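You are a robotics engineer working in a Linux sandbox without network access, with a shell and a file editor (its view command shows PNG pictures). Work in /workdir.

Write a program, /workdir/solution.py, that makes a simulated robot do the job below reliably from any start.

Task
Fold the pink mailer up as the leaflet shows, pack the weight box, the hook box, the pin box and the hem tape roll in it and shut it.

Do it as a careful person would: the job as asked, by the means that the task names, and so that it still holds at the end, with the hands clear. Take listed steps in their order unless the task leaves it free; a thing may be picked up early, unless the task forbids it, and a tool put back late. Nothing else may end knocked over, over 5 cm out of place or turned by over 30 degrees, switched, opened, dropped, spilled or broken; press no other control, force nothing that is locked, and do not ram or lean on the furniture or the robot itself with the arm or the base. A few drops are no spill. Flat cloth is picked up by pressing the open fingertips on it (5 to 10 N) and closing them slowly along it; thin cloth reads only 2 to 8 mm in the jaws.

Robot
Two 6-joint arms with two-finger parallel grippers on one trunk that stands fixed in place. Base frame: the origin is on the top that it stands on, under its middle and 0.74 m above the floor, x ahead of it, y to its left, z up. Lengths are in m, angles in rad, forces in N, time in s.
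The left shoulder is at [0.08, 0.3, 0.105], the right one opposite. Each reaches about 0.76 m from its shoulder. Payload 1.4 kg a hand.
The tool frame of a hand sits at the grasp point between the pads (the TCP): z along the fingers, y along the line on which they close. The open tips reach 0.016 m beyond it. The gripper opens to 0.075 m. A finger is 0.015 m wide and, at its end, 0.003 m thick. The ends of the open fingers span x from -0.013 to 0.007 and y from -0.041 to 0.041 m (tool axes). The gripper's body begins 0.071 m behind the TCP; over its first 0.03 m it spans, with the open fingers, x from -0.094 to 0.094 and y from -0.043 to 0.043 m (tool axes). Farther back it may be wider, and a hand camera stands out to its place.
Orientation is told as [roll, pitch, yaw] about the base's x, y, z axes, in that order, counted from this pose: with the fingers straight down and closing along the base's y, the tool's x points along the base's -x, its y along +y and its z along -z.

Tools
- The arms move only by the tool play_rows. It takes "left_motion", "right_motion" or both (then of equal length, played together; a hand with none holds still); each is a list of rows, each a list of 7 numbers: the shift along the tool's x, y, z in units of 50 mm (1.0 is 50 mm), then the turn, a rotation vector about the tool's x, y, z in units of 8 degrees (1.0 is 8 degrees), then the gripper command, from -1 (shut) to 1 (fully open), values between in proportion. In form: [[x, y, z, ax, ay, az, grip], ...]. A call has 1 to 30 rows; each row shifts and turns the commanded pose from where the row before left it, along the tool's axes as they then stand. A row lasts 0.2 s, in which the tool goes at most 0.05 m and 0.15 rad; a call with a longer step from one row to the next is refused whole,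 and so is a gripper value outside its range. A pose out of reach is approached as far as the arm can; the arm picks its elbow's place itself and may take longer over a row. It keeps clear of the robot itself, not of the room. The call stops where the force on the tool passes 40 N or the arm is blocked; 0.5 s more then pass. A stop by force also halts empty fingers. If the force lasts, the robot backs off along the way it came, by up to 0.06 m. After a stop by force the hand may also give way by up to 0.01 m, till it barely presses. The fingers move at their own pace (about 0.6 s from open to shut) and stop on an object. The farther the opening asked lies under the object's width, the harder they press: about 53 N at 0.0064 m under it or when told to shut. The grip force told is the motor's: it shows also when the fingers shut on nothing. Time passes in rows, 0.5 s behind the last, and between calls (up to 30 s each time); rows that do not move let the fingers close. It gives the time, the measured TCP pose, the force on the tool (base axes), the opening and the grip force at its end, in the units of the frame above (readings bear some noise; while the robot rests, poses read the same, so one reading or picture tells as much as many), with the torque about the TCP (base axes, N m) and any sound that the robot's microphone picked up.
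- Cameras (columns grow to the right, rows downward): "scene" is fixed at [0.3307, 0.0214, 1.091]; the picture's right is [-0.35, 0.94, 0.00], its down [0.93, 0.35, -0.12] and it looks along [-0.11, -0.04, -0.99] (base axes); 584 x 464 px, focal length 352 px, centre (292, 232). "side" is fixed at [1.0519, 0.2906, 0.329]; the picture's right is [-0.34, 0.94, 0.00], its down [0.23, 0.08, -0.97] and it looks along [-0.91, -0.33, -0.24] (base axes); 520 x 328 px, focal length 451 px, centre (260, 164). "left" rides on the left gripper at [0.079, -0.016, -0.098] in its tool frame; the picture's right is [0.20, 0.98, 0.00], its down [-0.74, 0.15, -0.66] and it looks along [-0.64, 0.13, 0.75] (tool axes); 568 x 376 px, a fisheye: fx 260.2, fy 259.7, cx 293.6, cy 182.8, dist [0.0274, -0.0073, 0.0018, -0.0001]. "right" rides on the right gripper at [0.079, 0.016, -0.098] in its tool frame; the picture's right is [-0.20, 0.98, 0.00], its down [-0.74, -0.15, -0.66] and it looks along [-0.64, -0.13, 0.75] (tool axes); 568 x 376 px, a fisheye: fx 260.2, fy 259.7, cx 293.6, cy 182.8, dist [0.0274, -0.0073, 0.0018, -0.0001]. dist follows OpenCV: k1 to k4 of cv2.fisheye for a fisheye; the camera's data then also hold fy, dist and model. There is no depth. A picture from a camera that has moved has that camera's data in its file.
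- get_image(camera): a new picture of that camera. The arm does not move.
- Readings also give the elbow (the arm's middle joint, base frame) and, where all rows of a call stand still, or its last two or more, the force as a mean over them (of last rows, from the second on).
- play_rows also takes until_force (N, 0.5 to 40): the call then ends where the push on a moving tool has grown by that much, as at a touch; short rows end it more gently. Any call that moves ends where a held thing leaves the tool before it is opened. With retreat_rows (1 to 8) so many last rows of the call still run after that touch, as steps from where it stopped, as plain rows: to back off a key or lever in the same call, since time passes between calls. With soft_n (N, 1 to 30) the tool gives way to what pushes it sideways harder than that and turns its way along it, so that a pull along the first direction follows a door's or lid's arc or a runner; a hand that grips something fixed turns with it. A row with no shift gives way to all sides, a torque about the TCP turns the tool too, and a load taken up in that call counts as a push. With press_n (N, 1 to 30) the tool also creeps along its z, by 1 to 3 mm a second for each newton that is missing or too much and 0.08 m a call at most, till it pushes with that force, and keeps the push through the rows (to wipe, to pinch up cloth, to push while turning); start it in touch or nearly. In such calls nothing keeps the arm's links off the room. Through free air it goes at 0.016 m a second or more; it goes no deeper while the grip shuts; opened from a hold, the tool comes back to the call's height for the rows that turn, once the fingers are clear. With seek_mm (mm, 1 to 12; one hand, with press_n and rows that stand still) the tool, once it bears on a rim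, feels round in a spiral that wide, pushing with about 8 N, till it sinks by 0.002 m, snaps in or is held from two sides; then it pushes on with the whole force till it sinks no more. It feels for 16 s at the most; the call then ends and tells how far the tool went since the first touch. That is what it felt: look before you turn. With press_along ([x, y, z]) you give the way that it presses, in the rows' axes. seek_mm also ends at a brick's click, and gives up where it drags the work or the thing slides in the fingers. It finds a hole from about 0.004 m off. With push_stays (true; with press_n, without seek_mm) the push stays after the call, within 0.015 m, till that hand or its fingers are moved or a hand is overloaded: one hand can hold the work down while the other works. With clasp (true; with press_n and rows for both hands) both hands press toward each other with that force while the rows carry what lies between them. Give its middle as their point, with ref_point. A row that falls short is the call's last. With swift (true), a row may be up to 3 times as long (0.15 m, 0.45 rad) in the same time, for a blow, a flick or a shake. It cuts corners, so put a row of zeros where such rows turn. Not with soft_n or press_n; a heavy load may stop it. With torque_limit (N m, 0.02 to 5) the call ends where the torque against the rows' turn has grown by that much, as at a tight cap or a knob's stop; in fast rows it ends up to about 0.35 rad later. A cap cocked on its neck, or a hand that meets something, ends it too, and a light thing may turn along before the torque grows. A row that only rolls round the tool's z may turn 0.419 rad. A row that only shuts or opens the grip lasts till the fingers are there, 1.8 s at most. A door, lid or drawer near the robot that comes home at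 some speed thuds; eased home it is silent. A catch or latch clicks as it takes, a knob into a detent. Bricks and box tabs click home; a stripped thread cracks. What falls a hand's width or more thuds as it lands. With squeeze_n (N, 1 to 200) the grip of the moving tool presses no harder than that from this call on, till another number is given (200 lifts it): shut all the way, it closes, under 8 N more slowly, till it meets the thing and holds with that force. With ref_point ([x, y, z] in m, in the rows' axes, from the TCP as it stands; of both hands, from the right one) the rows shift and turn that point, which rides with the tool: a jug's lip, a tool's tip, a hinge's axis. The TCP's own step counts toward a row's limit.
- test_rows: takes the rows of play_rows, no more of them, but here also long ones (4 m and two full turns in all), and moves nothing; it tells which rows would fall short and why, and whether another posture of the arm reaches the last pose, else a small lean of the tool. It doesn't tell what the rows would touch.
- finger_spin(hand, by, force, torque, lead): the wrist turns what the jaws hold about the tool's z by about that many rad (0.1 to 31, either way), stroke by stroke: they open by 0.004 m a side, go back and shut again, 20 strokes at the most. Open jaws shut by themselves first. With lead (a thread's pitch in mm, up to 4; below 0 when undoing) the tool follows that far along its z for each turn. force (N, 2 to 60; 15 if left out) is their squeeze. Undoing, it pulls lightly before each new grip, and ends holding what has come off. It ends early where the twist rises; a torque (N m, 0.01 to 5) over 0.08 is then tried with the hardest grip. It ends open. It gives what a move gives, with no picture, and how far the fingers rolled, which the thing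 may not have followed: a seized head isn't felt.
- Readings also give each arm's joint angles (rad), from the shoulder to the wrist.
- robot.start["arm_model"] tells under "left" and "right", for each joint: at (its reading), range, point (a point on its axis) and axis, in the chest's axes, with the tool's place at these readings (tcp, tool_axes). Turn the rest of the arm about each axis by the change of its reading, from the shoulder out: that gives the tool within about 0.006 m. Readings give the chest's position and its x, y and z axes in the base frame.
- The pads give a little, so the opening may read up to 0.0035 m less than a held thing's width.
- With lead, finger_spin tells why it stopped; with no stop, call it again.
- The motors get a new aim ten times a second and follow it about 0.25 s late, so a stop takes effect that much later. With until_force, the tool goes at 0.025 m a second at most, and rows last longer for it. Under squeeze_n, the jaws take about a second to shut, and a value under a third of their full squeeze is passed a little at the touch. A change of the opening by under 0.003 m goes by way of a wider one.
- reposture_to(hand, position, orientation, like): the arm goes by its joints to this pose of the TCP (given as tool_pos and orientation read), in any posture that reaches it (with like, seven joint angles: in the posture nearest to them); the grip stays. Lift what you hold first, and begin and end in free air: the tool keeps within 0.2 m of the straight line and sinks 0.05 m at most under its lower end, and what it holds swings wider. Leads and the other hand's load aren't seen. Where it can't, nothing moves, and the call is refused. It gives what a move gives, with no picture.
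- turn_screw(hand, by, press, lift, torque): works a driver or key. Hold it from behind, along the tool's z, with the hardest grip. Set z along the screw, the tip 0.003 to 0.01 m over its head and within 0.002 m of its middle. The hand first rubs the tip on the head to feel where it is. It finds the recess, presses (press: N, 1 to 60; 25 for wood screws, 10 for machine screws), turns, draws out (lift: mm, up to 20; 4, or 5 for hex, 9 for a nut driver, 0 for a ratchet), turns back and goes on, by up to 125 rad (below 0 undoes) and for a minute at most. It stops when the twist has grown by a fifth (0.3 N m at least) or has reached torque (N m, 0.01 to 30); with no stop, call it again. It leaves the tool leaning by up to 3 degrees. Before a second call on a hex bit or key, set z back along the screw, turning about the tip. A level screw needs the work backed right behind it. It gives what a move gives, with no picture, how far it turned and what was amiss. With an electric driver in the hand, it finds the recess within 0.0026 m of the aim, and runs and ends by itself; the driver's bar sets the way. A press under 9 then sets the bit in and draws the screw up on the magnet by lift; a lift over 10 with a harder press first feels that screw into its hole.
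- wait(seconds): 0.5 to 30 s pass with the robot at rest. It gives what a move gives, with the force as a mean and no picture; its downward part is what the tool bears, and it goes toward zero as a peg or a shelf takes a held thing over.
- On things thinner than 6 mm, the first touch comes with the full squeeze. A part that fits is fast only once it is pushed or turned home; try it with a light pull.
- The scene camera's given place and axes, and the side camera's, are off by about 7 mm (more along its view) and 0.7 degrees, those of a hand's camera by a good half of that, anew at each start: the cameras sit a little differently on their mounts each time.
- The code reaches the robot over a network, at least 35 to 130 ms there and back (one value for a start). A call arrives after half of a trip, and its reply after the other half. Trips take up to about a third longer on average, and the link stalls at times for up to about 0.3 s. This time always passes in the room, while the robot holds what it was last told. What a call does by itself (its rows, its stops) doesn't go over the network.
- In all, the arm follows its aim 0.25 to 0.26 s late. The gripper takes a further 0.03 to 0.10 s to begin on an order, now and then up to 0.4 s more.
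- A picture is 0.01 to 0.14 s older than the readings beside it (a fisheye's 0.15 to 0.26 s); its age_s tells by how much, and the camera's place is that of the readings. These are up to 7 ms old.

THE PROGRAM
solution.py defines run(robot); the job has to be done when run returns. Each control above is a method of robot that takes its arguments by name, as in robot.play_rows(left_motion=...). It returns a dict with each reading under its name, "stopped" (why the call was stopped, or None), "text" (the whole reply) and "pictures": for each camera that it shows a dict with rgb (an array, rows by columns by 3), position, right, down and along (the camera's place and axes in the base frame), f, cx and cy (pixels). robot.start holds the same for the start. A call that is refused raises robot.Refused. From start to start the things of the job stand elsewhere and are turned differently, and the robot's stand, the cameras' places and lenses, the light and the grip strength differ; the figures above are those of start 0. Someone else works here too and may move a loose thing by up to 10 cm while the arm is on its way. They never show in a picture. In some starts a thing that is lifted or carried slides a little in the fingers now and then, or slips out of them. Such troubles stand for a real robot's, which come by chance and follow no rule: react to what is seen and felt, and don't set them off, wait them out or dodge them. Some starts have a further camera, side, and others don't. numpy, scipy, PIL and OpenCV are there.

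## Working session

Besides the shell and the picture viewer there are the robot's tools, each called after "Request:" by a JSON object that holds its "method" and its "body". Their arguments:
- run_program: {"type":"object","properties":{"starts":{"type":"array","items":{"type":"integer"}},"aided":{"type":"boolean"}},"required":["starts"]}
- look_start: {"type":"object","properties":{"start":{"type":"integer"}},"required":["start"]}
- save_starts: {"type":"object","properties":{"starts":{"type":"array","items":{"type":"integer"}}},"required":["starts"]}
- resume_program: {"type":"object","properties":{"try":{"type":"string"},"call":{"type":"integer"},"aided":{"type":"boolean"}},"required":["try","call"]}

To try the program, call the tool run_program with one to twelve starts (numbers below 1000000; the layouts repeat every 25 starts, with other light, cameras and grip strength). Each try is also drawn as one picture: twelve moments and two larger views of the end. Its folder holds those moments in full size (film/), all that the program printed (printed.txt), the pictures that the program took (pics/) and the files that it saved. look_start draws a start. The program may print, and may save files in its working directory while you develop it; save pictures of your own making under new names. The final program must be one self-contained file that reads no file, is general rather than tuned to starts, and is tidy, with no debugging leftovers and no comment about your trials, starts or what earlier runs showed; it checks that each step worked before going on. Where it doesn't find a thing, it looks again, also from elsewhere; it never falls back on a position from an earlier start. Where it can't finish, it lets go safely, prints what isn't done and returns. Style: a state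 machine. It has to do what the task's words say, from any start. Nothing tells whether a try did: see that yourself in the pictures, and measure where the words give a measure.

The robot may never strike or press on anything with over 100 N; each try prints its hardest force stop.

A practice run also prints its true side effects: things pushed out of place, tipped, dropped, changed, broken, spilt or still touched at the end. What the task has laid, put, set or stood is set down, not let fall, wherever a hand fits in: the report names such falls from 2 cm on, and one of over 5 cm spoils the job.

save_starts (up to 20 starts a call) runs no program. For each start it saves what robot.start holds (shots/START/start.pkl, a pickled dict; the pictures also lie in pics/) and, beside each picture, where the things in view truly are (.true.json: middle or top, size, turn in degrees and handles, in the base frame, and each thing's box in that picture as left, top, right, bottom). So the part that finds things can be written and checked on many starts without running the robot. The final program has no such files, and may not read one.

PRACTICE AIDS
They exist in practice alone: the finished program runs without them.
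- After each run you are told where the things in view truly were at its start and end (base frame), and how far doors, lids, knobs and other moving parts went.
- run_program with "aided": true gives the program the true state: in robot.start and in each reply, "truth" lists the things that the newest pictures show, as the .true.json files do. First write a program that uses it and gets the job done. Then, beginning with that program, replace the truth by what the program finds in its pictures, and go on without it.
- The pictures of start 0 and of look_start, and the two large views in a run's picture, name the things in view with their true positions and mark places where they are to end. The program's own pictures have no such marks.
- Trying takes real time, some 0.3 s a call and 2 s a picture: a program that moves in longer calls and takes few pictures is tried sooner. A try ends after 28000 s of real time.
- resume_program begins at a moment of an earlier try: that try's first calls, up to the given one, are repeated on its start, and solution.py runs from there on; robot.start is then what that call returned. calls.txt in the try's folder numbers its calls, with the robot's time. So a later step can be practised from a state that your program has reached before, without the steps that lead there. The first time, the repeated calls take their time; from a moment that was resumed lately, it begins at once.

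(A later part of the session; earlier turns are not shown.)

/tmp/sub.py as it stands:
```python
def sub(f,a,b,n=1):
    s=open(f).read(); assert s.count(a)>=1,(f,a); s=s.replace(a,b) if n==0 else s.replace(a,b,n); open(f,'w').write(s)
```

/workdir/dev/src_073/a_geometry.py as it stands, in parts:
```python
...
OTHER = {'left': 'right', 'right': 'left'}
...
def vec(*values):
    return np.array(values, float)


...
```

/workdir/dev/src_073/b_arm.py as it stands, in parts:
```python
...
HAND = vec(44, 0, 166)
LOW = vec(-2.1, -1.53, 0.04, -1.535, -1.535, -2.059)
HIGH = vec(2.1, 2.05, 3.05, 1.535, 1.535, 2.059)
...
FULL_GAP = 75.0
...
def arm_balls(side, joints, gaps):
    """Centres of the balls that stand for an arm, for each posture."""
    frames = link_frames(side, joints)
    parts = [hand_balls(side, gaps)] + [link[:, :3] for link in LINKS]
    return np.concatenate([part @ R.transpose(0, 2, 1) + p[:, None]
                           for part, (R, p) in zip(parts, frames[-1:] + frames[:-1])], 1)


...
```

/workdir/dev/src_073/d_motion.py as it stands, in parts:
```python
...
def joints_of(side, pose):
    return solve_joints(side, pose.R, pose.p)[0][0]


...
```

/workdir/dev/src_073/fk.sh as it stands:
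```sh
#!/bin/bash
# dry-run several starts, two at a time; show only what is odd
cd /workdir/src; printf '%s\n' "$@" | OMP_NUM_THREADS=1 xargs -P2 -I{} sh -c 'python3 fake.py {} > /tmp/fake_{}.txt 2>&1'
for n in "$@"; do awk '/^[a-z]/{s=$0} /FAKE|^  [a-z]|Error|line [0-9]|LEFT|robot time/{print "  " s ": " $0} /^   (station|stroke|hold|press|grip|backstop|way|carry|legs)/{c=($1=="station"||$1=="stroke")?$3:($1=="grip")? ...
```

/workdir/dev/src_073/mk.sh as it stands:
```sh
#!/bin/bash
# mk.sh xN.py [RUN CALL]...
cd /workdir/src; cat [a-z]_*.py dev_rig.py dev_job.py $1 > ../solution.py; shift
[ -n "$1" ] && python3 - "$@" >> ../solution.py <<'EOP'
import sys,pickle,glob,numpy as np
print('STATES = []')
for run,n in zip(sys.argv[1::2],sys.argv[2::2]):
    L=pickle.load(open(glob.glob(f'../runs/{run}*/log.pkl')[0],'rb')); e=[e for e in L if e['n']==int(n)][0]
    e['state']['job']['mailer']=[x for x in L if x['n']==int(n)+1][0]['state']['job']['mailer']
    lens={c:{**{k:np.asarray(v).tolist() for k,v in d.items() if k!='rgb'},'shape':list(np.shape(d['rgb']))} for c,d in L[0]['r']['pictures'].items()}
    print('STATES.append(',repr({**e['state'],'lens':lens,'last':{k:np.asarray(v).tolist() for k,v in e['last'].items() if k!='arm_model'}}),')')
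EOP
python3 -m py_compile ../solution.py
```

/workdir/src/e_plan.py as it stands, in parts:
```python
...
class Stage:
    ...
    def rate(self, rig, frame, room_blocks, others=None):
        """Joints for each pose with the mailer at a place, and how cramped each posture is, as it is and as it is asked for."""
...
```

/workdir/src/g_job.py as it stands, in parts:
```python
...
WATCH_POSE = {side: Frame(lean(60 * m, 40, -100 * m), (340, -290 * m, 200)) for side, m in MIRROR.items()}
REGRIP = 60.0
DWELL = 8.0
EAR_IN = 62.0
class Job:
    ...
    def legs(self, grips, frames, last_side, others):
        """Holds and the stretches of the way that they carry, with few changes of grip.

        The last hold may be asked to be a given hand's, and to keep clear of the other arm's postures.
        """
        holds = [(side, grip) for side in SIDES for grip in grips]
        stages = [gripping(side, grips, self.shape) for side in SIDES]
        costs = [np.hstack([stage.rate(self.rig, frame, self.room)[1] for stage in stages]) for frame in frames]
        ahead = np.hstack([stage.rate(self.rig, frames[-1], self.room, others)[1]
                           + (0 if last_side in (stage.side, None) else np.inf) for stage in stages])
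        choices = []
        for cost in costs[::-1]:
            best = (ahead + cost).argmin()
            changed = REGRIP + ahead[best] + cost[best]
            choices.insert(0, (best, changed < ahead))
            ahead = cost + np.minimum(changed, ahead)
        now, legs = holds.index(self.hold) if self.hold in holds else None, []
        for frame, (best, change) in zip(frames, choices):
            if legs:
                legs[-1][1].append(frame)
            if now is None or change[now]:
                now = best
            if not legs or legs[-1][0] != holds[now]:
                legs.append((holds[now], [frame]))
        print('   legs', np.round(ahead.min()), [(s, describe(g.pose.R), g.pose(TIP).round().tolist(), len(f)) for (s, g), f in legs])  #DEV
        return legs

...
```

```bash
cd /workdir/src; cat dev_job.py; cat x4.py; for n in 8 11; do echo == $n; grep -n -A14 'set the box between' /tmp/fake_$n.txt | cut -c1-220; done; grep -n -B6 -A3 'robot gap' /tmp/fake_9.txt /tmp/fake_8.txt | cut -c1-260
```

```text
def dev_job(spy,truthful=True,slow=False):
    job=spy.job=Job(spy); rig,eyes=job.rig,job.eyes; fake=isinstance(spy.robot,globals().get('Fake',int))
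    if STATE:
        for o,k in ((job,'job'),(rig,'rig'),(eyes,'eyes')): o.__dict__.update(unplain(STATE[k]))
        if job.tray[1][2]==0: job.tray[1][2]=-100
        if 'folding' in STATE['job']: rig.clicks=0
    shown=dict(spy.angles); real_track=getattr(eyes,'track',None); real_calibrate=eyes.calibrate; real_spot=job.spot
    true=lambda n:spy.G@Frame(about(EZ,spy.things[n]['yaw']),vec(*spy.things[n]['centre'][:2],spy.things[n].get('foot_top_z',[0])[0])*1e3)
    def track(pictures,expected,doubt,*a,**k):
        if fake: return expected[0]
        if 'pink mailer' not in spy.things: return real_track(pictures,expected,doubt,*a,**k)
        truth=spy.mailer(); got=real_track(pictures,expected,doubt,*a,**k)
        LOOKS.append(plain(dict(n=spy.n,cameras=[p.camera for p in pictures],expected=expected,doubt=doubt,truth=truth,fresh=sorted(spy.fresh),got=got,number=spy.number,a=a,k=k)))
        changed=[n for n in spy.fresh if abs(spy.angles[n]-shown[n])>4]; shown.update({n:spy.angles[n] for n in changed})
        if truthful:
            if changed or slow: spy.tell('',None if slow else changed)
            return Mailer(truth.frame,{**expected[0].angles,**{n:truth.angles[n] for n in spy.fresh}})
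        d=truth.frame.inverse()@got.frame; bad={SHORT[n]:round(got.angles[n]-truth.angles[n]) for n in spy.fresh if abs(got.angles[n]-truth.angles[n])>8}
        off=np.linalg.norm(d.p)>4.5 or abs(d.yaw)>2
        if changed or bad or off or slow: spy.tell((f'OFF {d.p[:2]} {d.yaw:.1f} ' if off else '')+(str(bad) if bad else ''),None if slow else changed)
        return got
    eyes.track=track
    if fake: eyes.reconsider=lambda p,m,*a:m; eyes.stray=lambda p:np.zeros(3); eyes.moved=lambda *a:False
    def calibrate(pictures,blank):
        if not fake: blank=real_calibrate(pictures,blank)
        if 'pink mailer' in spy.things:
            if fake: return spy.mailer()
            d=spy.mailer().frame; spy.G=blank.frame@d.inverse(); print('   gauge',blank.frame.p[:2]-d.p[:2],round(spy.G.yaw,1),'edges',min(n for n,_ in eyes.note[:-2]),max(e or 9 for _,e in eyes.note[:-2]),*[np.degrees(rig.bias[c]).round().astype(int).tolist() for c in SIDES])
        return blank
    eyes.calibrate=calibrate
    def spot(name,pictures,near,reach):
        if fake: job.notions[name]=moved.get(name) or true(name); NOTIONS[name].score=1; return True
        found=real_spot(name,pictures,near,reach)
        if name in spy.things:
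            d=true(name).inverse()@job.notions[name] if found else None
            if not found or np.linalg.norm(d.p[:2])>4 or spy.things[name]['tilt']>3: print('    spot',spy.n,name,pictures[0].camera,found and d.p[:2],round(NOTIONS[name].score,2),'tilt',spy.things[name]['tilt'],job.mailer.frame.local(true(name).p).round())
        return found
    job.spot=spot; moved={}; real_transfer=job.transfer
    def transfer(name,*a): real_transfer(name,*a); moved[name]=job.notions[name]
    job.transfer=transfer
    if fake:
        globals()['find_tray']=lambda *a:(Frame.flat(*true('notions order tray').p[:2],spy.things['notions order tray']['yaw']),-np.r_[TRAY_SIZE, 200] / 2, np.r_[TRAY_SIZE, 52] / 2)
        spy.robot.job=job
        def follow(stages,*a,**k):
            for aims in stages: rig.play(rig.paired_rows(aims))
        rig.follow=follow
    R=lambda:job.mailer.frame.R.T
    def run(side,aims):
        for k,a in enumerate(aims):
            rig.move(side,[a]); spy.tell(f'{k} err {R()@(rig.pose(side)(TIP)-a.pose(TIP))} load {R()@rig.load(side)} |{np.linalg.norm(a.push):.1f}|')
    def together(aims):
        rig.play(rig.paired_rows(aims),True); side=next(iter(aims)); a=aims[side]
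        spy.tell(f'err {R()@(rig.pose(side)(TIP)-a.pose(TIP))} load {R()@rig.load(side)} ff {R()@a.push} gap {a.gap:.0f}/{rig.gap(side):.1f}')
    rig.watch=lambda lags,extra: slow and spy.tell(' '.join(f'{s[0]} lag {R()@l} x {R()@extra[s]} ff {R()@(rig.told[s].push-extra[s])}' for s,l in lags.items()))
    if slow and not fake: job.together=together; job.run=run
    return job
def dev_states(spy,job,until=None,tries=3):
    states=states_of(job)
    for k,s in enumerate(states):
        def act(k=k,a=s.act,s=s):
            spy.number=k; print('   @',k,spy.n,round(spy.last['t']))
            if type(spy.robot).__name__=='Fake' and s.tries==1: spy.robot.keep(spy)
            try: a()
            except Trouble as e: print('   in',[x.name for x in traceback.extract_tb(e.__traceback__)][2:]); raise
        s.act=act
        if k<spy.number and not any(s.name in t.needs for t in states[spy.number:]): s.done=lambda:True
    left=work_through(job,states[:until],tries); print('LEFT',[s.name for s in left][:1])
    if 'pink mailer' in spy.things and not type(spy.robot).__name__=='Fake':
        F=spy.mailer().frame; spy.fresh=set(CREASES); spy.tell('END'); print('    ',[(n[:4],F.local(spy.G(np.array(t['centre'])*1e3)).round().astype(int).tolist(),t['tilt']) for n,t in spy.things.items() if n in NOTIONS])
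def main(spy):
    job=dev_job(spy,False); dev_states(spy,job,tries=3); job.recover()
== 8
88:set the box between the arms
89-   @ 15 403 505
90-   station 25 70 [235. -80.] 270 [0, 0]
91-   handle [0.0, 20.0, 40.0]
92-   way 4
93-   legs 0.0 [('left', '0>0 c-90', [-94.0, -25.0, 32.0], 6)]
94-fold the right lid wing
95-   @ 16 419 514
96-   hold 0 0 0 45>-90 c90
97-   FAKE: out of reach left [-0.66, 0.61, 0.44, 1.51, 0.51, 0.44]
98-   FAKE: out of reach left [-0.64, 0.63, 0.39, 1.51, 0.54, 0.53]
99-   FAKE: out of reach left [-0.62, 0.65, 0.34, 1.51, 0.57, 0.62]
100-   FAKE: out of reach left [-0.6, 0.66, 0.3, 1.51, 0.61, 0.71]
101-   FAKE: out of reach left [-0.58, 0.68, 0.25, 1.51, 0.64, 0.8]
102-   FAKE: out of reach left [-0.57, 0.68, 0.25, 1.5, 0.65, 0.83]
== 11
88:set the box between the arms
89-   @ 15 404 559
90-   station 15 65 [255. -60.] 270 [0, 0]
91-   handle [0.0, 20.0, 40.0]
92-   way 2
93-   legs 0.0 [('left', '0>0 c-90', [-94.0, -25.0, 32.0], 6)]
94-fold the right lid wing
95-   @ 16 420 568
96-   hold 0 0 0 45>-90 c90
97-   FAKE: out of reach left [-0.57, 0.63, 0.4, 1.51, 0.56, 0.59]
98-   FAKE: out of reach left [-0.55, 0.65, 0.35, 1.51, 0.6, 0.68]
99-   FAKE: out of reach left [-0.53, 0.67, 0.31, 1.51, 0.63, 0.77]
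100-   FAKE: out of reach left [-0.51, 0.69, 0.26, 1.51, 0.66, 0.86]
101-   FAKE: out of reach left [-0.5, 0.69, 0.25, 1.5, 0.68, 0.91]
102-   FAKE: out of reach left [-0.56, 0.64, 0.44, 1.42, 0.64, 0.84]
/tmp/fake_9.txt-7-   stroke right 5 0 0 0 0 0 0 0 0 0 0 0 0 0 0 36>112 c-148 | 48>117 c-148 | 36>112 c-148 | 24>105 c-148
/tmp/fake_9.txt-8-fold up the back wall
/tmp/fake_9.txt-9-   @ 2 80 104
/tmp/fake_9.txt-10-   station 58 162 [ 155. -135.] 230 [74, 66]
/tmp/fake_9.txt-11-   way 43
/tmp/fake_9.txt-12-   legs 60.0 [('left', '32>-160 c-6', [-50.0, -57.0, 35.0], 19), ('right', '16>165 c1', [-50.0, -67.0, 36.0], 12)]
/tmp/fake_9.txt:13:   FAKE: robot gap -2, table gap 71 ('both', 3, 21, [[178.0, -242.0, 49.0], [339.0, -290.0, 205.0]]) ['raise_back_wall', 'bring', 'carry', 'move']
/tmp/fake_9.txt-14-   press 44 44 24>-70 c-154
/tmp/fake_9.txt-15-   stroke right 74 0 0 0 5 19 4 2 11 1 1 1 0 3 6 36>72 c138 | 48>67 c141 | 60>64 c144 | 48>85 c144 | 60>94 c123 | 60>109 c68 | 60>125 c96 | 48>140 c131 | 48>122 c104 | 48>103 c78 | 48>122 c74
/tmp/fake_9.txt-16-fold in the right front ear
--
/tmp/fake_8.txt-26-   stroke right 36 3 5 2 1 1 0 2 1 2 0 0 48>122 c176 | 48>122 c148 | 48>104 c152 | 48>86 c151 | 48>68 c146 | 48>50 c157 | 48>50 c177 | 48>50 c-154 | 48>50 c-120
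/tmp/fake_8.txt-27-fold in the left front ear
/tmp/fake_8.txt-28-   @ 5 175 238
/tmp/fake_8.txt-29-   station 16 33 [ 290. -115.] 225 [14, 0]
/tmp/fake_8.txt-30-   way 83
/tmp/fake_8.txt-31-   legs 63.0 [('left', '30>6 c177', [-50.0, -67.0, 36.0], 11), ('right', '16>165 c1', [50.0, -67.0, 36.0], 1)]
/tmp/fake_8.txt:32:   FAKE: robot gap 10, table gap 50 ('left', 1, 20, [[123.0, -72.0, 51.0], [341.0, -290.0, 201.0]]) ['<lambda>', 'fold_ear', 'bring', 'carry', 'move']
/tmp/fake_8.txt-33-   stroke left 14 0 2 0 0 0 0 0 1 2 0 0 36>-90 c-162 | 36>-90 c177 | 36>-112 c173 | 48>-117 c169 | 60>-120 c164 | 60>-120 c151
/tmp/fake_8.txt-34-fold in the left back ear
/tmp/fake_8.txt-35-   @ 6 206 272
```

```bash
cd /workdir/src; cat > /tmp/e1.py <<'EOF'
import sys; sys.path.insert(0,'/tmp')
from sub import sub
sub('b_arm.py','LOW = vec(-2.1, -1.53, 0.04,','LOW = vec(-2.1, -1.53, 0.48,')
sub('g_job.py','''REGRIP = 60.0
''','''WATCHING = {side: arm_balls(side, joints_of(side, pose), FULL_GAP) for side, pose in WATCH_POSE.items()}
REGRIP = 60.0
''')
sub('g_job.py','''        costs = [np.hstack([stage.rate(self.rig, frame, self.room)[1] for stage in stages]) for frame in frames]
''','''        costs = [np.hstack([stage.rate(self.rig, frame, self.room, WATCHING[OTHER[stage.side]])[1] for stage in stages])
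                 for frame in frames]
''')
EOF
python3 /tmp/e1.py; ./mk.sh x4.py; time ./fk.sh 8 9 11 18 0 4 12 17
```

```text
 fold up the back wall: station 57 82 [ 175. -115.] 230 [36, 36]
 fold in the right front ear: way 284
 fold in the left front ear: way 83
 fold in the left front ear: FAKE: robot gap 10, table gap 50 ('left', 1, 20, [[123.0, -72.0, 51.0], [341.0, -290.0, 201.0]]) ['<lambda>', 'fold_ear',
 fold in the left back ear: way 79
 roll in the left wall: way 72
 fold the tuck flap: stroke left 116 0 0 0 8 59 15 2 33 0 0 75>-91 c112 | 75>-
 shut the lid: LEFT []
 shut the lid: 8 robot time 660 cpu 52.7 tests 7
 fold up the back wall: station 58 162 [ 155. -135.] 230 [74, 66]
 fold up the back wall: stroke right 74 0 0 0 5 19 4 2 11 1 1 1 0 3 6 36>72 c138 
 fold in the right front ear: way 403
 fold in the right front ear: legs 177.0 [('right', '16>165 c1', [50.0, -67.0, 36.0], 1
 roll in the left wall: station 53 88 [270. -85.] 285 [74, 0]
 roll in the left wall: stroke left 71 1 26 0 0 0 0 0 0 0 0 1 1 56>-60 c-155 | 55
 set the box between the arms: station 31 81 [275. -80.] 270 [0, 2]
 fold the tuck flap: stroke right 157 3 3 7 18 37 20 12 47 8 2 75>91 c67 | 75>
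 shut the lid: LEFT []
 shut the lid: 9 robot time 649 cpu 45.7 tests 15
 fold up the front wall: press 490 490 24>-30 c-125
 fold up the front wall: FAKE: robot gap 38, table gap -4 ('both', 0, 5, [[197.0, 159.0, -18.0], [258.0, 111.0, 15.0]]) ['raise_front_wall', 'fold_wal
 shut the lid: LEFT []
 shut the lid: 11 robot time 728 cpu 50.3 tests 2
 fold up the back wall: station 53 74 [175. -95.] 230 [31, 31]
 fold in the right front ear: way 269
 shut the lid: LEFT []
 shut the lid: 18 robot time 635 cpu 46.8 tests 13
 shut the lid: LEFT []
 shut the lid: 0 robot time 637 cpu 44.8 tests 2
 pack the pin box: carry 114 [48, 45, 45, 45, 45, 73, 101, 115, 129, 115, 11
 shut the lid: LEFT []
 shut the lid: 4 robot time 624 cpu 42.9 tests 6
 fold in the right front ear: way 142
 shut the lid: LEFT []
 shut the lid: 12 robot time 670 cpu 42.0 tests 2
 fold up the back wall: station 56 79 [175. -75.] 230 [28, 33]
 fold up the back wall: press 84 84 24>-100 c35
 fold in the right front ear: way 288
 fold in the left front ear: way 95
 shut the lid: LEFT []
 shut the lid: 17 robot time 668 cpu 44.7 tests 5
real	3m8.959s
user	6m7.873s
sys	0m1.585s
```

```bash
cd /workdir; cp -r src dev/src_074; tail -3 solution.py
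```

```text
        F=spy.mailer().frame; spy.fresh=set(CREASES); spy.tell('END'); print('    ',[(n[:4],F.local(spy.G(np.array(t['centre'])*1e3)).round().astype(int).tolist(),t['tilt']) for n,t in spy.things.items() if n in NOTIONS])
def main(spy):
    job=dev_job(spy,False); dev_states(spy,job,tries=3); job.recover()
```

Request:
{"method": "run_program", "body": {"starts": [100,106,108,115,117,118,126,128,132,134,136,137], "aided": true}}

```text
start 100: the program ran to its end; ended at 588 s after 362 calls; force stops 0; side effects: none; picture: runs/074_start100/film.png
truly, at the start (base frame, m): pink mailer middle [0.092, -0.106, 0.002], turned 45.0 degrees; weight box middle [0.339, 0.238, 0.014], turned -42.0 degrees; pink mailer inside top [0.089, -0.103, 0.003], turned 45.0 degrees; hook box middle [0.41, 0.164, 0.015], turned -49.0 degrees; pin box middle [0.395, 0.292, 0.014], turned -44.0 degrees; hem tape roll middle [0.466, 0.219, 0.015], turned -46.0 degrees; notions order tray middle [0.402, 0.228, 0.005], turned -46.0 degrees; bobbin cover middle [0.481, 0.403, 0.018], turned 45.0 degrees; thread guide post middle [0.431, 0.445, 0.027], turned 45.0 degrees; bobbin case middle [0.544, 0.332, 0.007], turned 45.0 degrees; pin rack middle [0.484, 0.442, 0.009], turned 45.0 degrees; spool felt middle [0.528, 0.45, 0.015], turned 45.0 degrees; spool pin middle [0.481, 0.495, 0.051], turned 45.0 degrees; wound bobbin middle [0.594, 0.382, 0.006], turned 45.0 degrees; hem guide middle [0.629, 0.31, 0.008], turned 45.0 degrees; pink mailer right front ear middle [0.247, -0.086, 0.002], turned to -0.0 degrees (shut 90.0, open 0.0)
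truly, at the end (base frame, m): pink mailer middle [0.256, -0.024, 0.002], turned -120.0 degrees; weight box middle [0.302, -0.008, 0.012], turned -118.0 degrees; pink mailer inside top [0.259, -0.026, 0.003], turned -120.0 degrees; hook box middle [0.259, -0.081, 0.013], turned -123.0 degrees; pin box middle [0.248, 0.013, 0.012], turned -118.0 degrees; hem tape roll middle [0.215, -0.044, 0.013], turned -156.0 degrees; pink mailer right wall top middle [0.209, -0.107, 0.067], turned to 79.3 degrees (shut 90.0, open 0.0); pink mailer front wall middle [0.198, 0.009, 0.034], turned to 86.3 degrees (shut 90.0, open 0.0); pink mailer right front ear middle [0.176, -0.088, 0.035], turned to 89.6 degrees (shut 90.0, open 0.0); pink mailer right inner wall middle [0.211, -0.104, 0.036], turned to 99.9 degrees (shut 90.0, open 0.0); pink mailer right outer wall middle [0.207, -0.11, 0.034], turned to 89.6 degrees (shut 90.0, open 0.0); pink mailer right back ear middle [0.241, -0.125, 0.034], turned to 89.6 degrees (shut 90.0, open 0.0); pink mailer back wall middle [0.312, -0.056, 0.034], turned to 87.6 degrees (shut 90.0, open 0.0); pink mailer lid middle [0.338, -0.071, 0.122], turned to -24.4 degrees (shut 90.0, open 0.0); pink mailer left wall top middle [0.303, 0.059, 0.067], turned to 79.7 degrees (shut 90.0, open 0.0); pink mailer left inner wall middle [0.301, 0.056, 0.036], turned to 99.6 degrees (shut 90.0, open 0.0)
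truly, parts that move: pink mailer right front ear turns from 90 (shut) to 0 (open) degrees: -0 at the start, -65.7 to 168.9 on the way, 89.6 at the end; pink mailer right outer wall turns from 90 (shut) to 0 (open) degrees: 0 at the start, -0.1 to 90.4 on the way, 89.6 at the end; pink mailer right wall top turns from 90 (shut) to 0 (open) degrees: 0 at the start, 0 to 98.3 on the way, 79.3 at the end; pink mailer right inner wall turns from 90 (shut) to 0 (open) degrees: 0 at the start, 0 to 111.2 on the way, 99.9 at the end; pink mailer right back ear turns from 90 (shut) to 0 (open) degrees: 0 at the start, -9.8 to 148.2 on the way, 89.6 at the end; pink mailer front wall turns from 90 (shut) to 0 (open) degrees: 0 at the start, -0.1 to 157.3 on the way, 86.3 at the end; pink mailer back wall turns from 90 (shut) to 0 (open) degrees: -0 at the start, -0.1 to 139.6 on the way, 87.6 at the end; pink mailer right lid wing turns from 90 (shut) to 0 (open) degrees: 0 at the start, 0 to 3.7 on the way, 1 at the end

start 106: the program ran to its end; ended at 596 s after 369 calls; force stops 0; side effects: none; picture: runs/074_start106/film.png
truly, at the start (base frame, m): pink mailer middle [0.163, -0.035, 0.002], turned 45.0 degrees; weight box middle [0.377, 0.382, 0.014], turned -78.0 degrees; pink mailer inside top [0.16, -0.033, 0.003], turned 45.0 degrees; hook box middle [0.391, 0.281, 0.015], turned -85.0 degrees; pin box middle [0.454, 0.393, 0.014], turned -80.0 degrees; hem tape roll middle [0.469, 0.292, 0.015], turned -82.0 degrees; notions order tray middle [0.422, 0.337, 0.005], turned -82.0 degrees; pink mailer right inner wall middle [0.306, 0.108, 0.002], turned to 0.0 degrees (shut 90.0, open 0.0); bobbin cover middle [0.552, 0.474,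 0.018], turned 45.0 degrees; thread guide post middle [0.502, 0.516, 0.027], turned 45.0 degrees; bobbin case middle [0.615, 0.403, 0.007], turned 45.0 degrees; pink mailer right wall top middle [0.281, 0.083, 0.002], turned to 0.0 degrees (shut 90.0, open 0.0); pink mailer front wall middle [0.231, -0.103, 0.002], turned to 0.0 degrees (shut 90.0, open 0.0); pin rack middle [0.555, 0.513, 0.009], turned 45.0 degrees; pink mailer left front ear middle [0.143, -0.19, 0.002], turned to -0.0 degrees (shut 90.0, open 0.0); pink mailer right outer wall middle [0.255, 0.057, 0.002], turned to 0.0 degrees (shut 90.0, open 0.0)
truly, at the end (base frame, m): pink mailer middle [0.248, -0.017, 0.002], turned -119.0 degrees; weight box middle [0.292, -0.002, 0.012], turned -121.0 degrees; pink mailer inside top [0.252, -0.019, 0.003], turned -119.0 degrees; hook box middle [0.252, -0.074, 0.013], turned -128.0 degrees; pin box middle [0.243, 0.023, 0.012], turned -119.0 degrees; hem tape roll middle [0.208, -0.035, 0.013], turned 167.0 degrees; pink mailer right wall top middle [0.202, -0.1, 0.067], turned to 79.5 degrees (shut 90.0, open 0.0); pink mailer front wall middle [0.19, 0.015, 0.034], turned to 86.1 degrees (shut 90.0, open 0.0); pink mailer right front ear middle [0.17, -0.082, 0.035], turned to 89.5 degrees (shut 90.0, open 0.0); pink mailer right inner wall middle [0.204, -0.097, 0.036], turned to 99.8 degrees (shut 90.0, open 0.0); pink mailer right outer wall middle [0.201, -0.103, 0.034], turned to 89.6 degrees (shut 90.0, open 0.0); pink mailer right back ear middle [0.235, -0.118, 0.035], turned to 89.5 degrees (shut 90.0, open 0.0); pink mailer back wall middle [0.306, -0.049, 0.034], turned to 85.7 degrees (shut 90.0, open 0.0); pink mailer lid middle [0.333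, -0.064, 0.122], turned to -22.5 degrees (shut 90.0, open 0.0); pink mailer left wall top middle [0.294, 0.067, 0.067], turned to 81.0 degrees (shut 90.0, open 0.0); pink mailer left inner wall middle [0.292, 0.063, 0.036], turned to 98.3 degrees (shut 90.0, open 0.0)
truly, parts that move: pink mailer right inner wall turns from 90 (shut) to 0 (open) degrees: 0 at the start, 0 to 111.7 on the way, 99.8 at the end; pink mailer right wall top turns from 90 (shut) to 0 (open) degrees: 0 at the start, 0 to 97.2 on the way, 79.5 at the end; pink mailer front wall turns from 90 (shut) to 0 (open) degrees: 0 at the start, 0 to 159 on the way, 86.1 at the end; pink mailer left front ear turns from 90 (shut) to 0 (open) degrees: -0 at the start, -71.5 to 157.1 on the way, 89.5 at the end; pink mailer right outer wall turns from 90 (shut) to 0 (open) degrees: 0 at the start, 0 to 90.6 on the way, 89.6 at the end; pink mailer back wall turns from 90 (shut) to 0 (open) degrees: -0 at the start, -0.1 to 136.9 on the way, 85.7 at the end; pink mailer left outer wall turns from 90 (shut) to 0 (open) degrees: 0 at the start, -0.1 to 90.5 on the way, 89.6 at the end; pink mailer right front ear turns from 90 (shut) to 0 (open) degrees: -0 at the start, -71.5 to 165.8 on the way, 89.5 at the end

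start 108: the program ran to its end; ended at 692 s after 431 calls; force stops 0; side effects: none; picture: runs/074_start108/film.png
truly, at the start (base frame, m): pink mailer middle [0.127, -0.141, 0.002], turned 45.0 degrees; weight box middle [0.388, 0.194, 0.014], turned 149.0 degrees; pink mailer inside top [0.124, -0.139, 0.003], turned 45.0 degrees; hook box middle [0.304, 0.253, 0.015], turned 142.0 degrees; pin box middle [0.343, 0.13, 0.014], turned 147.0 degrees; hem tape roll middle [0.259, 0.188, 0.015], turned 145.0 degrees; thread guide post middle [0.467, 0.41, 0.027], turned 45.0 degrees; notions order tray middle [0.324, 0.191, 0.005], turned 145.0 degrees; bobbin cover middle [0.516, 0.368, 0.018], turned 45.0 degrees; pin rack middle [0.52, 0.407, 0.009], turned 45.0 degrees; bobbin case middle [0.58, 0.297, 0.007], turned 45.0 degrees; spool pin middle [0.516, 0.46, 0.051], turned 45.0 degrees; spool felt middle [0.563, 0.414, 0.015], turned 45.0 degrees; pink mailer right front ear middle [0.282, -0.121, 0.002], turned to -0.0 degrees (shut 90.0, open 0.0); pink mailer front wall middle [0.195, -0.209, 0.002], turned to 0.0 degrees (shut 90.0, open 0.0); wound bobbin middle [0.629, 0.346, 0.006], turned 45.0 degrees
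truly, at the end (base frame, m): pink mailer middle [0.24, -0.061, 0.002], turned -120.0 degrees; weight box middle [0.284, -0.045, 0.012], turned 61.0 degrees; pink mailer inside top [0.244, -0.063, 0.003], turned -120.0 degrees; hook box middle [0.241, -0.12, 0.013], turned 53.0 degrees; pin box middle [0.235, -0.023, 0.012], turned -120.0 degrees; hem tape roll middle [0.199, -0.082, 0.013], turned -127.0 degrees; pink mailer right wall top middle [0.193, -0.144, 0.067], turned to 79.8 degrees (shut 90.0, open 0.0); pink mailer front wall middle [0.183, -0.028, 0.034], turned to 86.2 degrees (shut 90.0, open 0.0); pink mailer right front ear middle [0.161, -0.125, 0.035], turned to 89.5 degrees (shut 90.0, open 0.0); pink mailer right inner wall middle [0.195, -0.14, 0.036], turned to 99.4 degrees (shut 90.0, open 0.0); pink mailer right outer wall middle [0.192, -0.147, 0.034], turned to 89.6 degrees (shut 90.0, open 0.0); pink mailer right back ear middle [0.225, -0.162, 0.034], turned to 89.6 degrees (shut 90.0, open 0.0); pink mailer back wall middle [0.297, -0.093, 0.034], turned to 86.9 degrees (shut 90.0, open 0.0); pink mailer right lid wing middle [0.269, -0.205, 0.123], turned to 0.8 degrees (shut 90.0, open 0.0); pink mailer lid middle [0.324, -0.108, 0.122], turned to -23.9 degrees (shut 90.0, open 0.0); pink mailer left wall top middle [0.287, 0.022, 0.067], turned to 79.1 degrees (shut 90.0, open 0.0)
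truly, parts that move: pink mailer right front ear turns from 90 (shut) to 0 (open) degrees: -0 at the start, -72.3 to 164.5 on the way, 89.5 at the end; pink mailer front wall turns from 90 (shut) to 0 (open) degrees: 0 at the start, 0 to 159.2 on the way, 86.2 at the end; pink mailer right outer wall turns from 90 (shut) to 0 (open) degrees: 0 at the start, 0 to 90.5 on the way, 89.6 at the end; pink mailer right back ear turns from 90 (shut) to 0 (open) degrees: 0 at the start, 0 to 155.7 on the way, 89.6 at the end; pink mailer right wall top turns from 90 (shut) to 0 (open) degrees: 0 at the start, -0.1 to 98.9 on the way, 79.8 at the end; pink mailer right inner wall turns from 90 (shut) to 0 (open) degrees: 0 at the start, -0.1 to 111.2 on the way, 99.4 at the end; pink mailer back wall turns from 90 (shut) to 0 (open) degrees: -0 at the start, -0.2 to 132.7 on the way, 86.9 at the end; pink mailer right lid wing turns from 90 (shut) to 0 (open) degrees: 0 at the start, 0 to 1.2 on the way, 0.8 at the end

start 115: the program ran to its end; ended at 617 s after 364 calls; force stops 0; side effects: none; picture: runs/074_start115/film.png
truly, at the start (base frame, m): pink mailer middle [0.163, -0.035, 0.002], turned 45.0 degrees; weight box middle [0.32, 0.342, 0.014], turned -31.0 degrees; pink mailer inside top [0.16, -0.033, 0.003], turned 45.0 degrees; hook box middle [0.403, 0.283, 0.015], turned -38.0 degrees; pin box middle [0.364, 0.405, 0.014], turned -33.0 degrees; hem tape roll middle [0.448, 0.348, 0.015], turned -35.0 degrees; notions order tray middle [0.384, 0.344, 0.005], turned -35.0 degrees; pink mailer right inner wall middle [0.306, 0.108, 0.002], turned to 0.0 degrees (shut 90.0, open 0.0); bobbin cover middle [0.552, 0.474, 0.018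], turned 45.0 degrees; thread guide post middle [0.502, 0.516, 0.027], turned 45.0 degrees; pink mailer right wall top middle [0.281, 0.083, 0.002], turned to 0.0 degrees (shut 90.0, open 0.0); bobbin case middle [0.615, 0.403, 0.007], turned 45.0 degrees; pink mailer front wall middle [0.231, -0.103, 0.002], turned to 0.0 degrees (shut 90.0, open 0.0); pin rack middle [0.555, 0.513, 0.009], turned 45.0 degrees; pink mailer right back ear middle [0.183, 0.119, 0.002], turned to 0.0 degrees (shut 90.0, open 0.0); pink mailer right outer wall middle [0.255, 0.057, 0.002], turned to 0.0 degrees (shut 90.0, open 0.0)
truly, at the end (base frame, m): pink mailer middle [0.289, -0.051, 0.002], turned -86.0 degrees; weight box middle [0.315, -0.005, 0.012], turned -73.0 degrees; pink mailer inside top [0.293, -0.051, 0.003], turned -86.0 degrees; hook box middle [0.323, -0.093, 0.013], turned -88.0 degrees; pin box middle [0.263, -0.021, 0.012], turned -86.0 degrees; hem tape roll middle [0.268, -0.092, 0.013], turned -117.0 degrees; pink mailer right wall top middle [0.296, -0.146, 0.067], turned to 80.0 degrees (shut 90.0, open 0.0); pink mailer front wall middle [0.223, -0.056, 0.034], turned to 86.0 degrees (shut 90.0, open 0.0); pink mailer right front ear middle [0.259, -0.149, 0.035], turned to 89.5 degrees (shut 90.0, open 0.0); pink mailer right inner wall middle [0.296, -0.142, 0.036], turned to 99.3 degrees (shut 90.0, open 0.0); pink mailer right outer wall middle [0.296, -0.149, 0.034], turned to 89.6 degrees (shut 90.0, open 0.0); pink mailer right back ear middle [0.333, -0.143, 0.034], turned to 89.5 degrees (shut 90.0, open 0.0); pink mailer back wall middle [0.355, -0.046, 0.034], turned to 86.4 degrees (shut 90.0, open 0.0); pink mailer lid middle [0.384,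 -0.044, 0.122], turned to -22.6 degrees (shut 90.0, open 0.0); pink mailer left wall top middle [0.282, 0.044, 0.067], turned to 79.7 degrees (shut 90.0, open 0.0); pink mailer right lid wing middle [0.393, -0.155, 0.124], turned to 1.0 degrees (shut 90.0, open 0.0)
truly, parts that move: pink mailer right inner wall turns from 90 (shut) to 0 (open) degrees: 0 at the start, 0 to 111.8 on the way, 99.3 at the end; pink mailer right wall top turns from 90 (shut) to 0 (open) degrees: 0 at the start, 0 to 99.1 on the way, 80 at the end; pink mailer front wall turns from 90 (shut) to 0 (open) degrees: 0 at the start, 0 to 158.2 on the way, 86 at the end; pink mailer right back ear turns from 90 (shut) to 0 (open) degrees: 0 at the start, -4.5 to 148.9 on the way, 89.5 at the end; pink mailer right outer wall turns from 90 (shut) to 0 (open) degrees: 0 at the start, 0 to 90.4 on the way, 89.6 at the end; pink mailer back wall turns from 90 (shut) to 0 (open) degrees: -0 at the start, -0 to 136.9 on the way, 86.4 at the end; pink mailer left outer wall turns from 90 (shut) to 0 (open) degrees: 0 at the start, 0 to 90.4 on the way, 89.6 at the end; pink mailer left front ear turns from 90 (shut) to 0 (open) degrees: -0 at the start, -68.5 to 153.8 on the way, 89.5 at the end

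start 117: the program ran to its end; ended at 623 s after 391 calls; force stops 0; side effects: none; picture: runs/074_start117/film.png
truly, at the start (base frame, m): pink mailer middle [0.092, -0.106, 0.002], turned 45.0 degrees; weight box middle [0.353, 0.305, 0.014], turned -128.0 degrees; pink mailer inside top [0.089, -0.103, 0.003], turned 45.0 degrees; hook box middle [0.284, 0.23, 0.015], turned -135.0 degrees; pin box middle [0.411, 0.253, 0.014], turned -130.0 degrees; hem tape roll middle [0.343, 0.177, 0.015], turned -132.0 degrees; notions order tray middle [0.347, 0.241, 0.005], turned -132.0 degrees; bobbin cover middle [0.481, 0.403, 0.018], turned 45.0 degrees; thread guide post middle [0.431, 0.445, 0.027], turned 45.0 degrees; bobbin case middle [0.544, 0.332, 0.007], turned 45.0 degrees; pin rack middle [0.484, 0.442, 0.009], turned 45.0 degrees; spool felt middle [0.528, 0.45, 0.015], turned 45.0 degrees; spool pin middle [0.481, 0.495, 0.051], turned 45.0 degrees; wound bobbin middle [0.594, 0.382, 0.006], turned 45.0 degrees; hem guide middle [0.629, 0.31, 0.008], turned 45.0 degrees; pink mailer right front ear middle [0.247, -0.086, 0.002], turned to -0.0 degrees (shut 90.0, open 0.0)
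truly, at the end (base frame, m): pink mailer middle [0.251, -0.022, 0.002], turned -121.0 degrees; weight box middle [0.302, -0.007, 0.012], turned 59.0 degrees; pink mailer inside top [0.254, -0.024, 0.003], turned -121.0 degrees; hook box middle [0.259, -0.078, 0.013], turned 53.0 degrees; pin box middle [0.246, 0.015, 0.012], turned -121.0 degrees; hem tape roll middle [0.215, -0.045, 0.013], turned -45.0 degrees; pink mailer right wall top middle [0.202, -0.104, 0.067], turned to 79.9 degrees (shut 90.0, open 0.0); pink mailer front wall middle [0.194, 0.012, 0.034], turned to 86.1 degrees (shut 90.0, open 0.0); pink mailer right front ear middle [0.17, -0.085, 0.035], turned to 89.5 degrees (shut 90.0, open 0.0); pink mailer right inner wall middle [0.204, -0.101, 0.036], turned to 99.3 degrees (shut 90.0, open 0.0); pink mailer right outer wall middle [0.2, -0.107, 0.034], turned to 89.6 degrees (shut 90.0, open 0.0); pink mailer right back ear middle [0.233, -0.123, 0.034], turned to 89.6 degrees (shut 90.0, open 0.0); pink mailer back wall middle [0.307, -0.056, 0.034], turned to 88.0 degrees (shut 90.0, open 0.0); pink mailer left wall top middle [0.3, 0.059, 0.067], turned to 79.2 degrees (shut 90.0, open 0.0); pink mailer lid middle [0.343, -0.077, 0.114], turned to -39.1 degrees (shut 90.0, open 0.0); pink mailer left inner wall middle [0.298, 0.056, 0.036], turned to 100.0 degrees (shut 90.0, open 0.0)
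truly, parts that move: pink mailer right front ear turns from 90 (shut) to 0 (open) degrees: -0 at the start, -63.2 to 162.5 on the way, 89.5 at the end; pink mailer right outer wall turns from 90 (shut) to 0 (open) degrees: 0 at the start, 0 to 90.4 on the way, 89.6 at the end; pink mailer right wall top turns from 90 (shut) to 0 (open) degrees: 0 at the start, 0 to 99.4 on the way, 79.9 at the end; pink mailer right inner wall turns from 90 (shut) to 0 (open) degrees: 0 at the start, 0 to 110.2 on the way, 99.3 at the end; pink mailer right back ear turns from 90 (shut) to 0 (open) degrees: 0 at the start, 0 to 151 on the way, 89.6 at the end; pink mailer front wall turns from 90 (shut) to 0 (open) degrees: 0 at the start, 0 to 156.6 on the way, 86.1 at the end; pink mailer back wall turns from 90 (shut) to 0 (open) degrees: -0 at the start, -0.6 to 128.7 on the way, 88 at the end; pink mailer right lid wing turns from 90 (shut) to 0 (open) degrees: 0 at the start, 0 to 1.4 on the way, 1 at the end

start 118: the program ran to its end; ended at 622 s after 399 calls; force stops 0; side effects: none; picture: runs/074_start118/film.png
truly, at the start (base frame, m): pink mailer middle [0.092, -0.106, 0.002], turned 45.0 degrees; weight box middle [0.344, 0.152, 0.014], turned -26.0 degrees; pink mailer inside top [0.089, -0.103, 0.003], turned 45.0 degrees; hook box middle [0.432, 0.101, 0.015], turned -33.0 degrees; pin box middle [0.383, 0.219, 0.014], turned -28.0 degrees; hem tape roll middle [0.472, 0.169, 0.015], turned -30.0 degrees; bobbin cover middle [0.481, 0.403, 0.018], turned 45.0 degrees; thread guide post middle [0.431, 0.445, 0.027], turned 45.0 degrees; notions order tray middle [0.408, 0.16, 0.005], turned -30.0 degrees; bobbin case middle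 [0.544, 0.332, 0.007], turned 45.0 degrees; pin rack middle [0.484, 0.442, 0.009], turned 45.0 degrees; spool felt middle [0.528, 0.45, 0.015], turned 45.0 degrees; spool pin middle [0.481, 0.495, 0.051], turned 45.0 degrees; wound bobbin middle [0.594, 0.382, 0.006], turned 45.0 degrees; hem guide middle [0.629, 0.31, 0.008], turned 45.0 degrees; pink mailer right front ear middle [0.247, -0.086, 0.002], turned to -0.0 degrees (shut 90.0, open 0.0)
truly, at the end (base frame, m): pink mailer middle [0.244, -0.062, 0.002], turned -119.0 degrees; weight box middle [0.288, -0.046, 0.012], turned -120.0 degrees; pink mailer inside top [0.247, -0.064, 0.003], turned -119.0 degrees; hook box middle [0.246, -0.12, 0.013], turned -126.0 degrees; pin box middle [0.232, -0.022, 0.012], turned -120.0 degrees; hem tape roll middle [0.2, -0.081, 0.013], turned -142.0 degrees; pink mailer right wall top middle [0.197, -0.145, 0.067], turned to 80.0 degrees (shut 90.0, open 0.0); pink mailer front wall middle [0.186, -0.029, 0.034], turned to 86.2 degrees (shut 90.0, open 0.0); pink mailer right front ear middle [0.165, -0.126, 0.035], turned to 89.5 degrees (shut 90.0, open 0.0); pink mailer right inner wall middle [0.199, -0.142, 0.036], turned to 99.3 degrees (shut 90.0, open 0.0); pink mailer right outer wall middle [0.196, -0.148, 0.034], turned to 89.6 degrees (shut 90.0, open 0.0); pink mailer right back ear middle [0.229, -0.163, 0.034], turned to 89.6 degrees (shut 90.0, open 0.0); pink mailer back wall middle [0.3, -0.094, 0.034], turned to 88.3 degrees (shut 90.0, open 0.0); pink mailer right lid wing middle [0.289, -0.215, 0.108], turned to 1.1 degrees (shut 90.0, open 0.0); pink mailer left wall top middle [0.29, 0.021, 0.067], turned to 80.1 degrees (shut 90.0, open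 0.0); pink mailer left front ear middle [0.258, 0.039, 0.035], turned to 89.5 degrees (shut 90.0, open 0.0)
truly, parts that move: pink mailer right front ear turns from 90 (shut) to 0 (open) degrees: -0 at the start, -68.7 to 163.5 on the way, 89.5 at the end; pink mailer right outer wall turns from 90 (shut) to 0 (open) degrees: 0 at the start, 0 to 90.4 on the way, 89.6 at the end; pink mailer right wall top turns from 90 (shut) to 0 (open) degrees: 0 at the start, 0 to 98.8 on the way, 80 at the end; pink mailer right inner wall turns from 90 (shut) to 0 (open) degrees: 0 at the start, 0 to 112.3 on the way, 99.3 at the end; pink mailer right back ear turns from 90 (shut) to 0 (open) degrees: 0 at the start, 0 to 159.2 on the way, 89.6 at the end; pink mailer front wall turns from 90 (shut) to 0 (open) degrees: 0 at the start, 0 to 158.2 on the way, 86.2 at the end; pink mailer back wall turns from 90 (shut) to 0 (open) degrees: -0 at the start, -0.3 to 129.6 on the way, 88.3 at the end; pink mailer right lid wing turns from 90 (shut) to 0 (open) degrees: 0 at the start, 0 to 1.4 on the way, 1.1 at the end

start 126: the program ran to its end; ended at 615 s after 385 calls; force stops 0; side effects: none; picture: runs/074_start126/film.png
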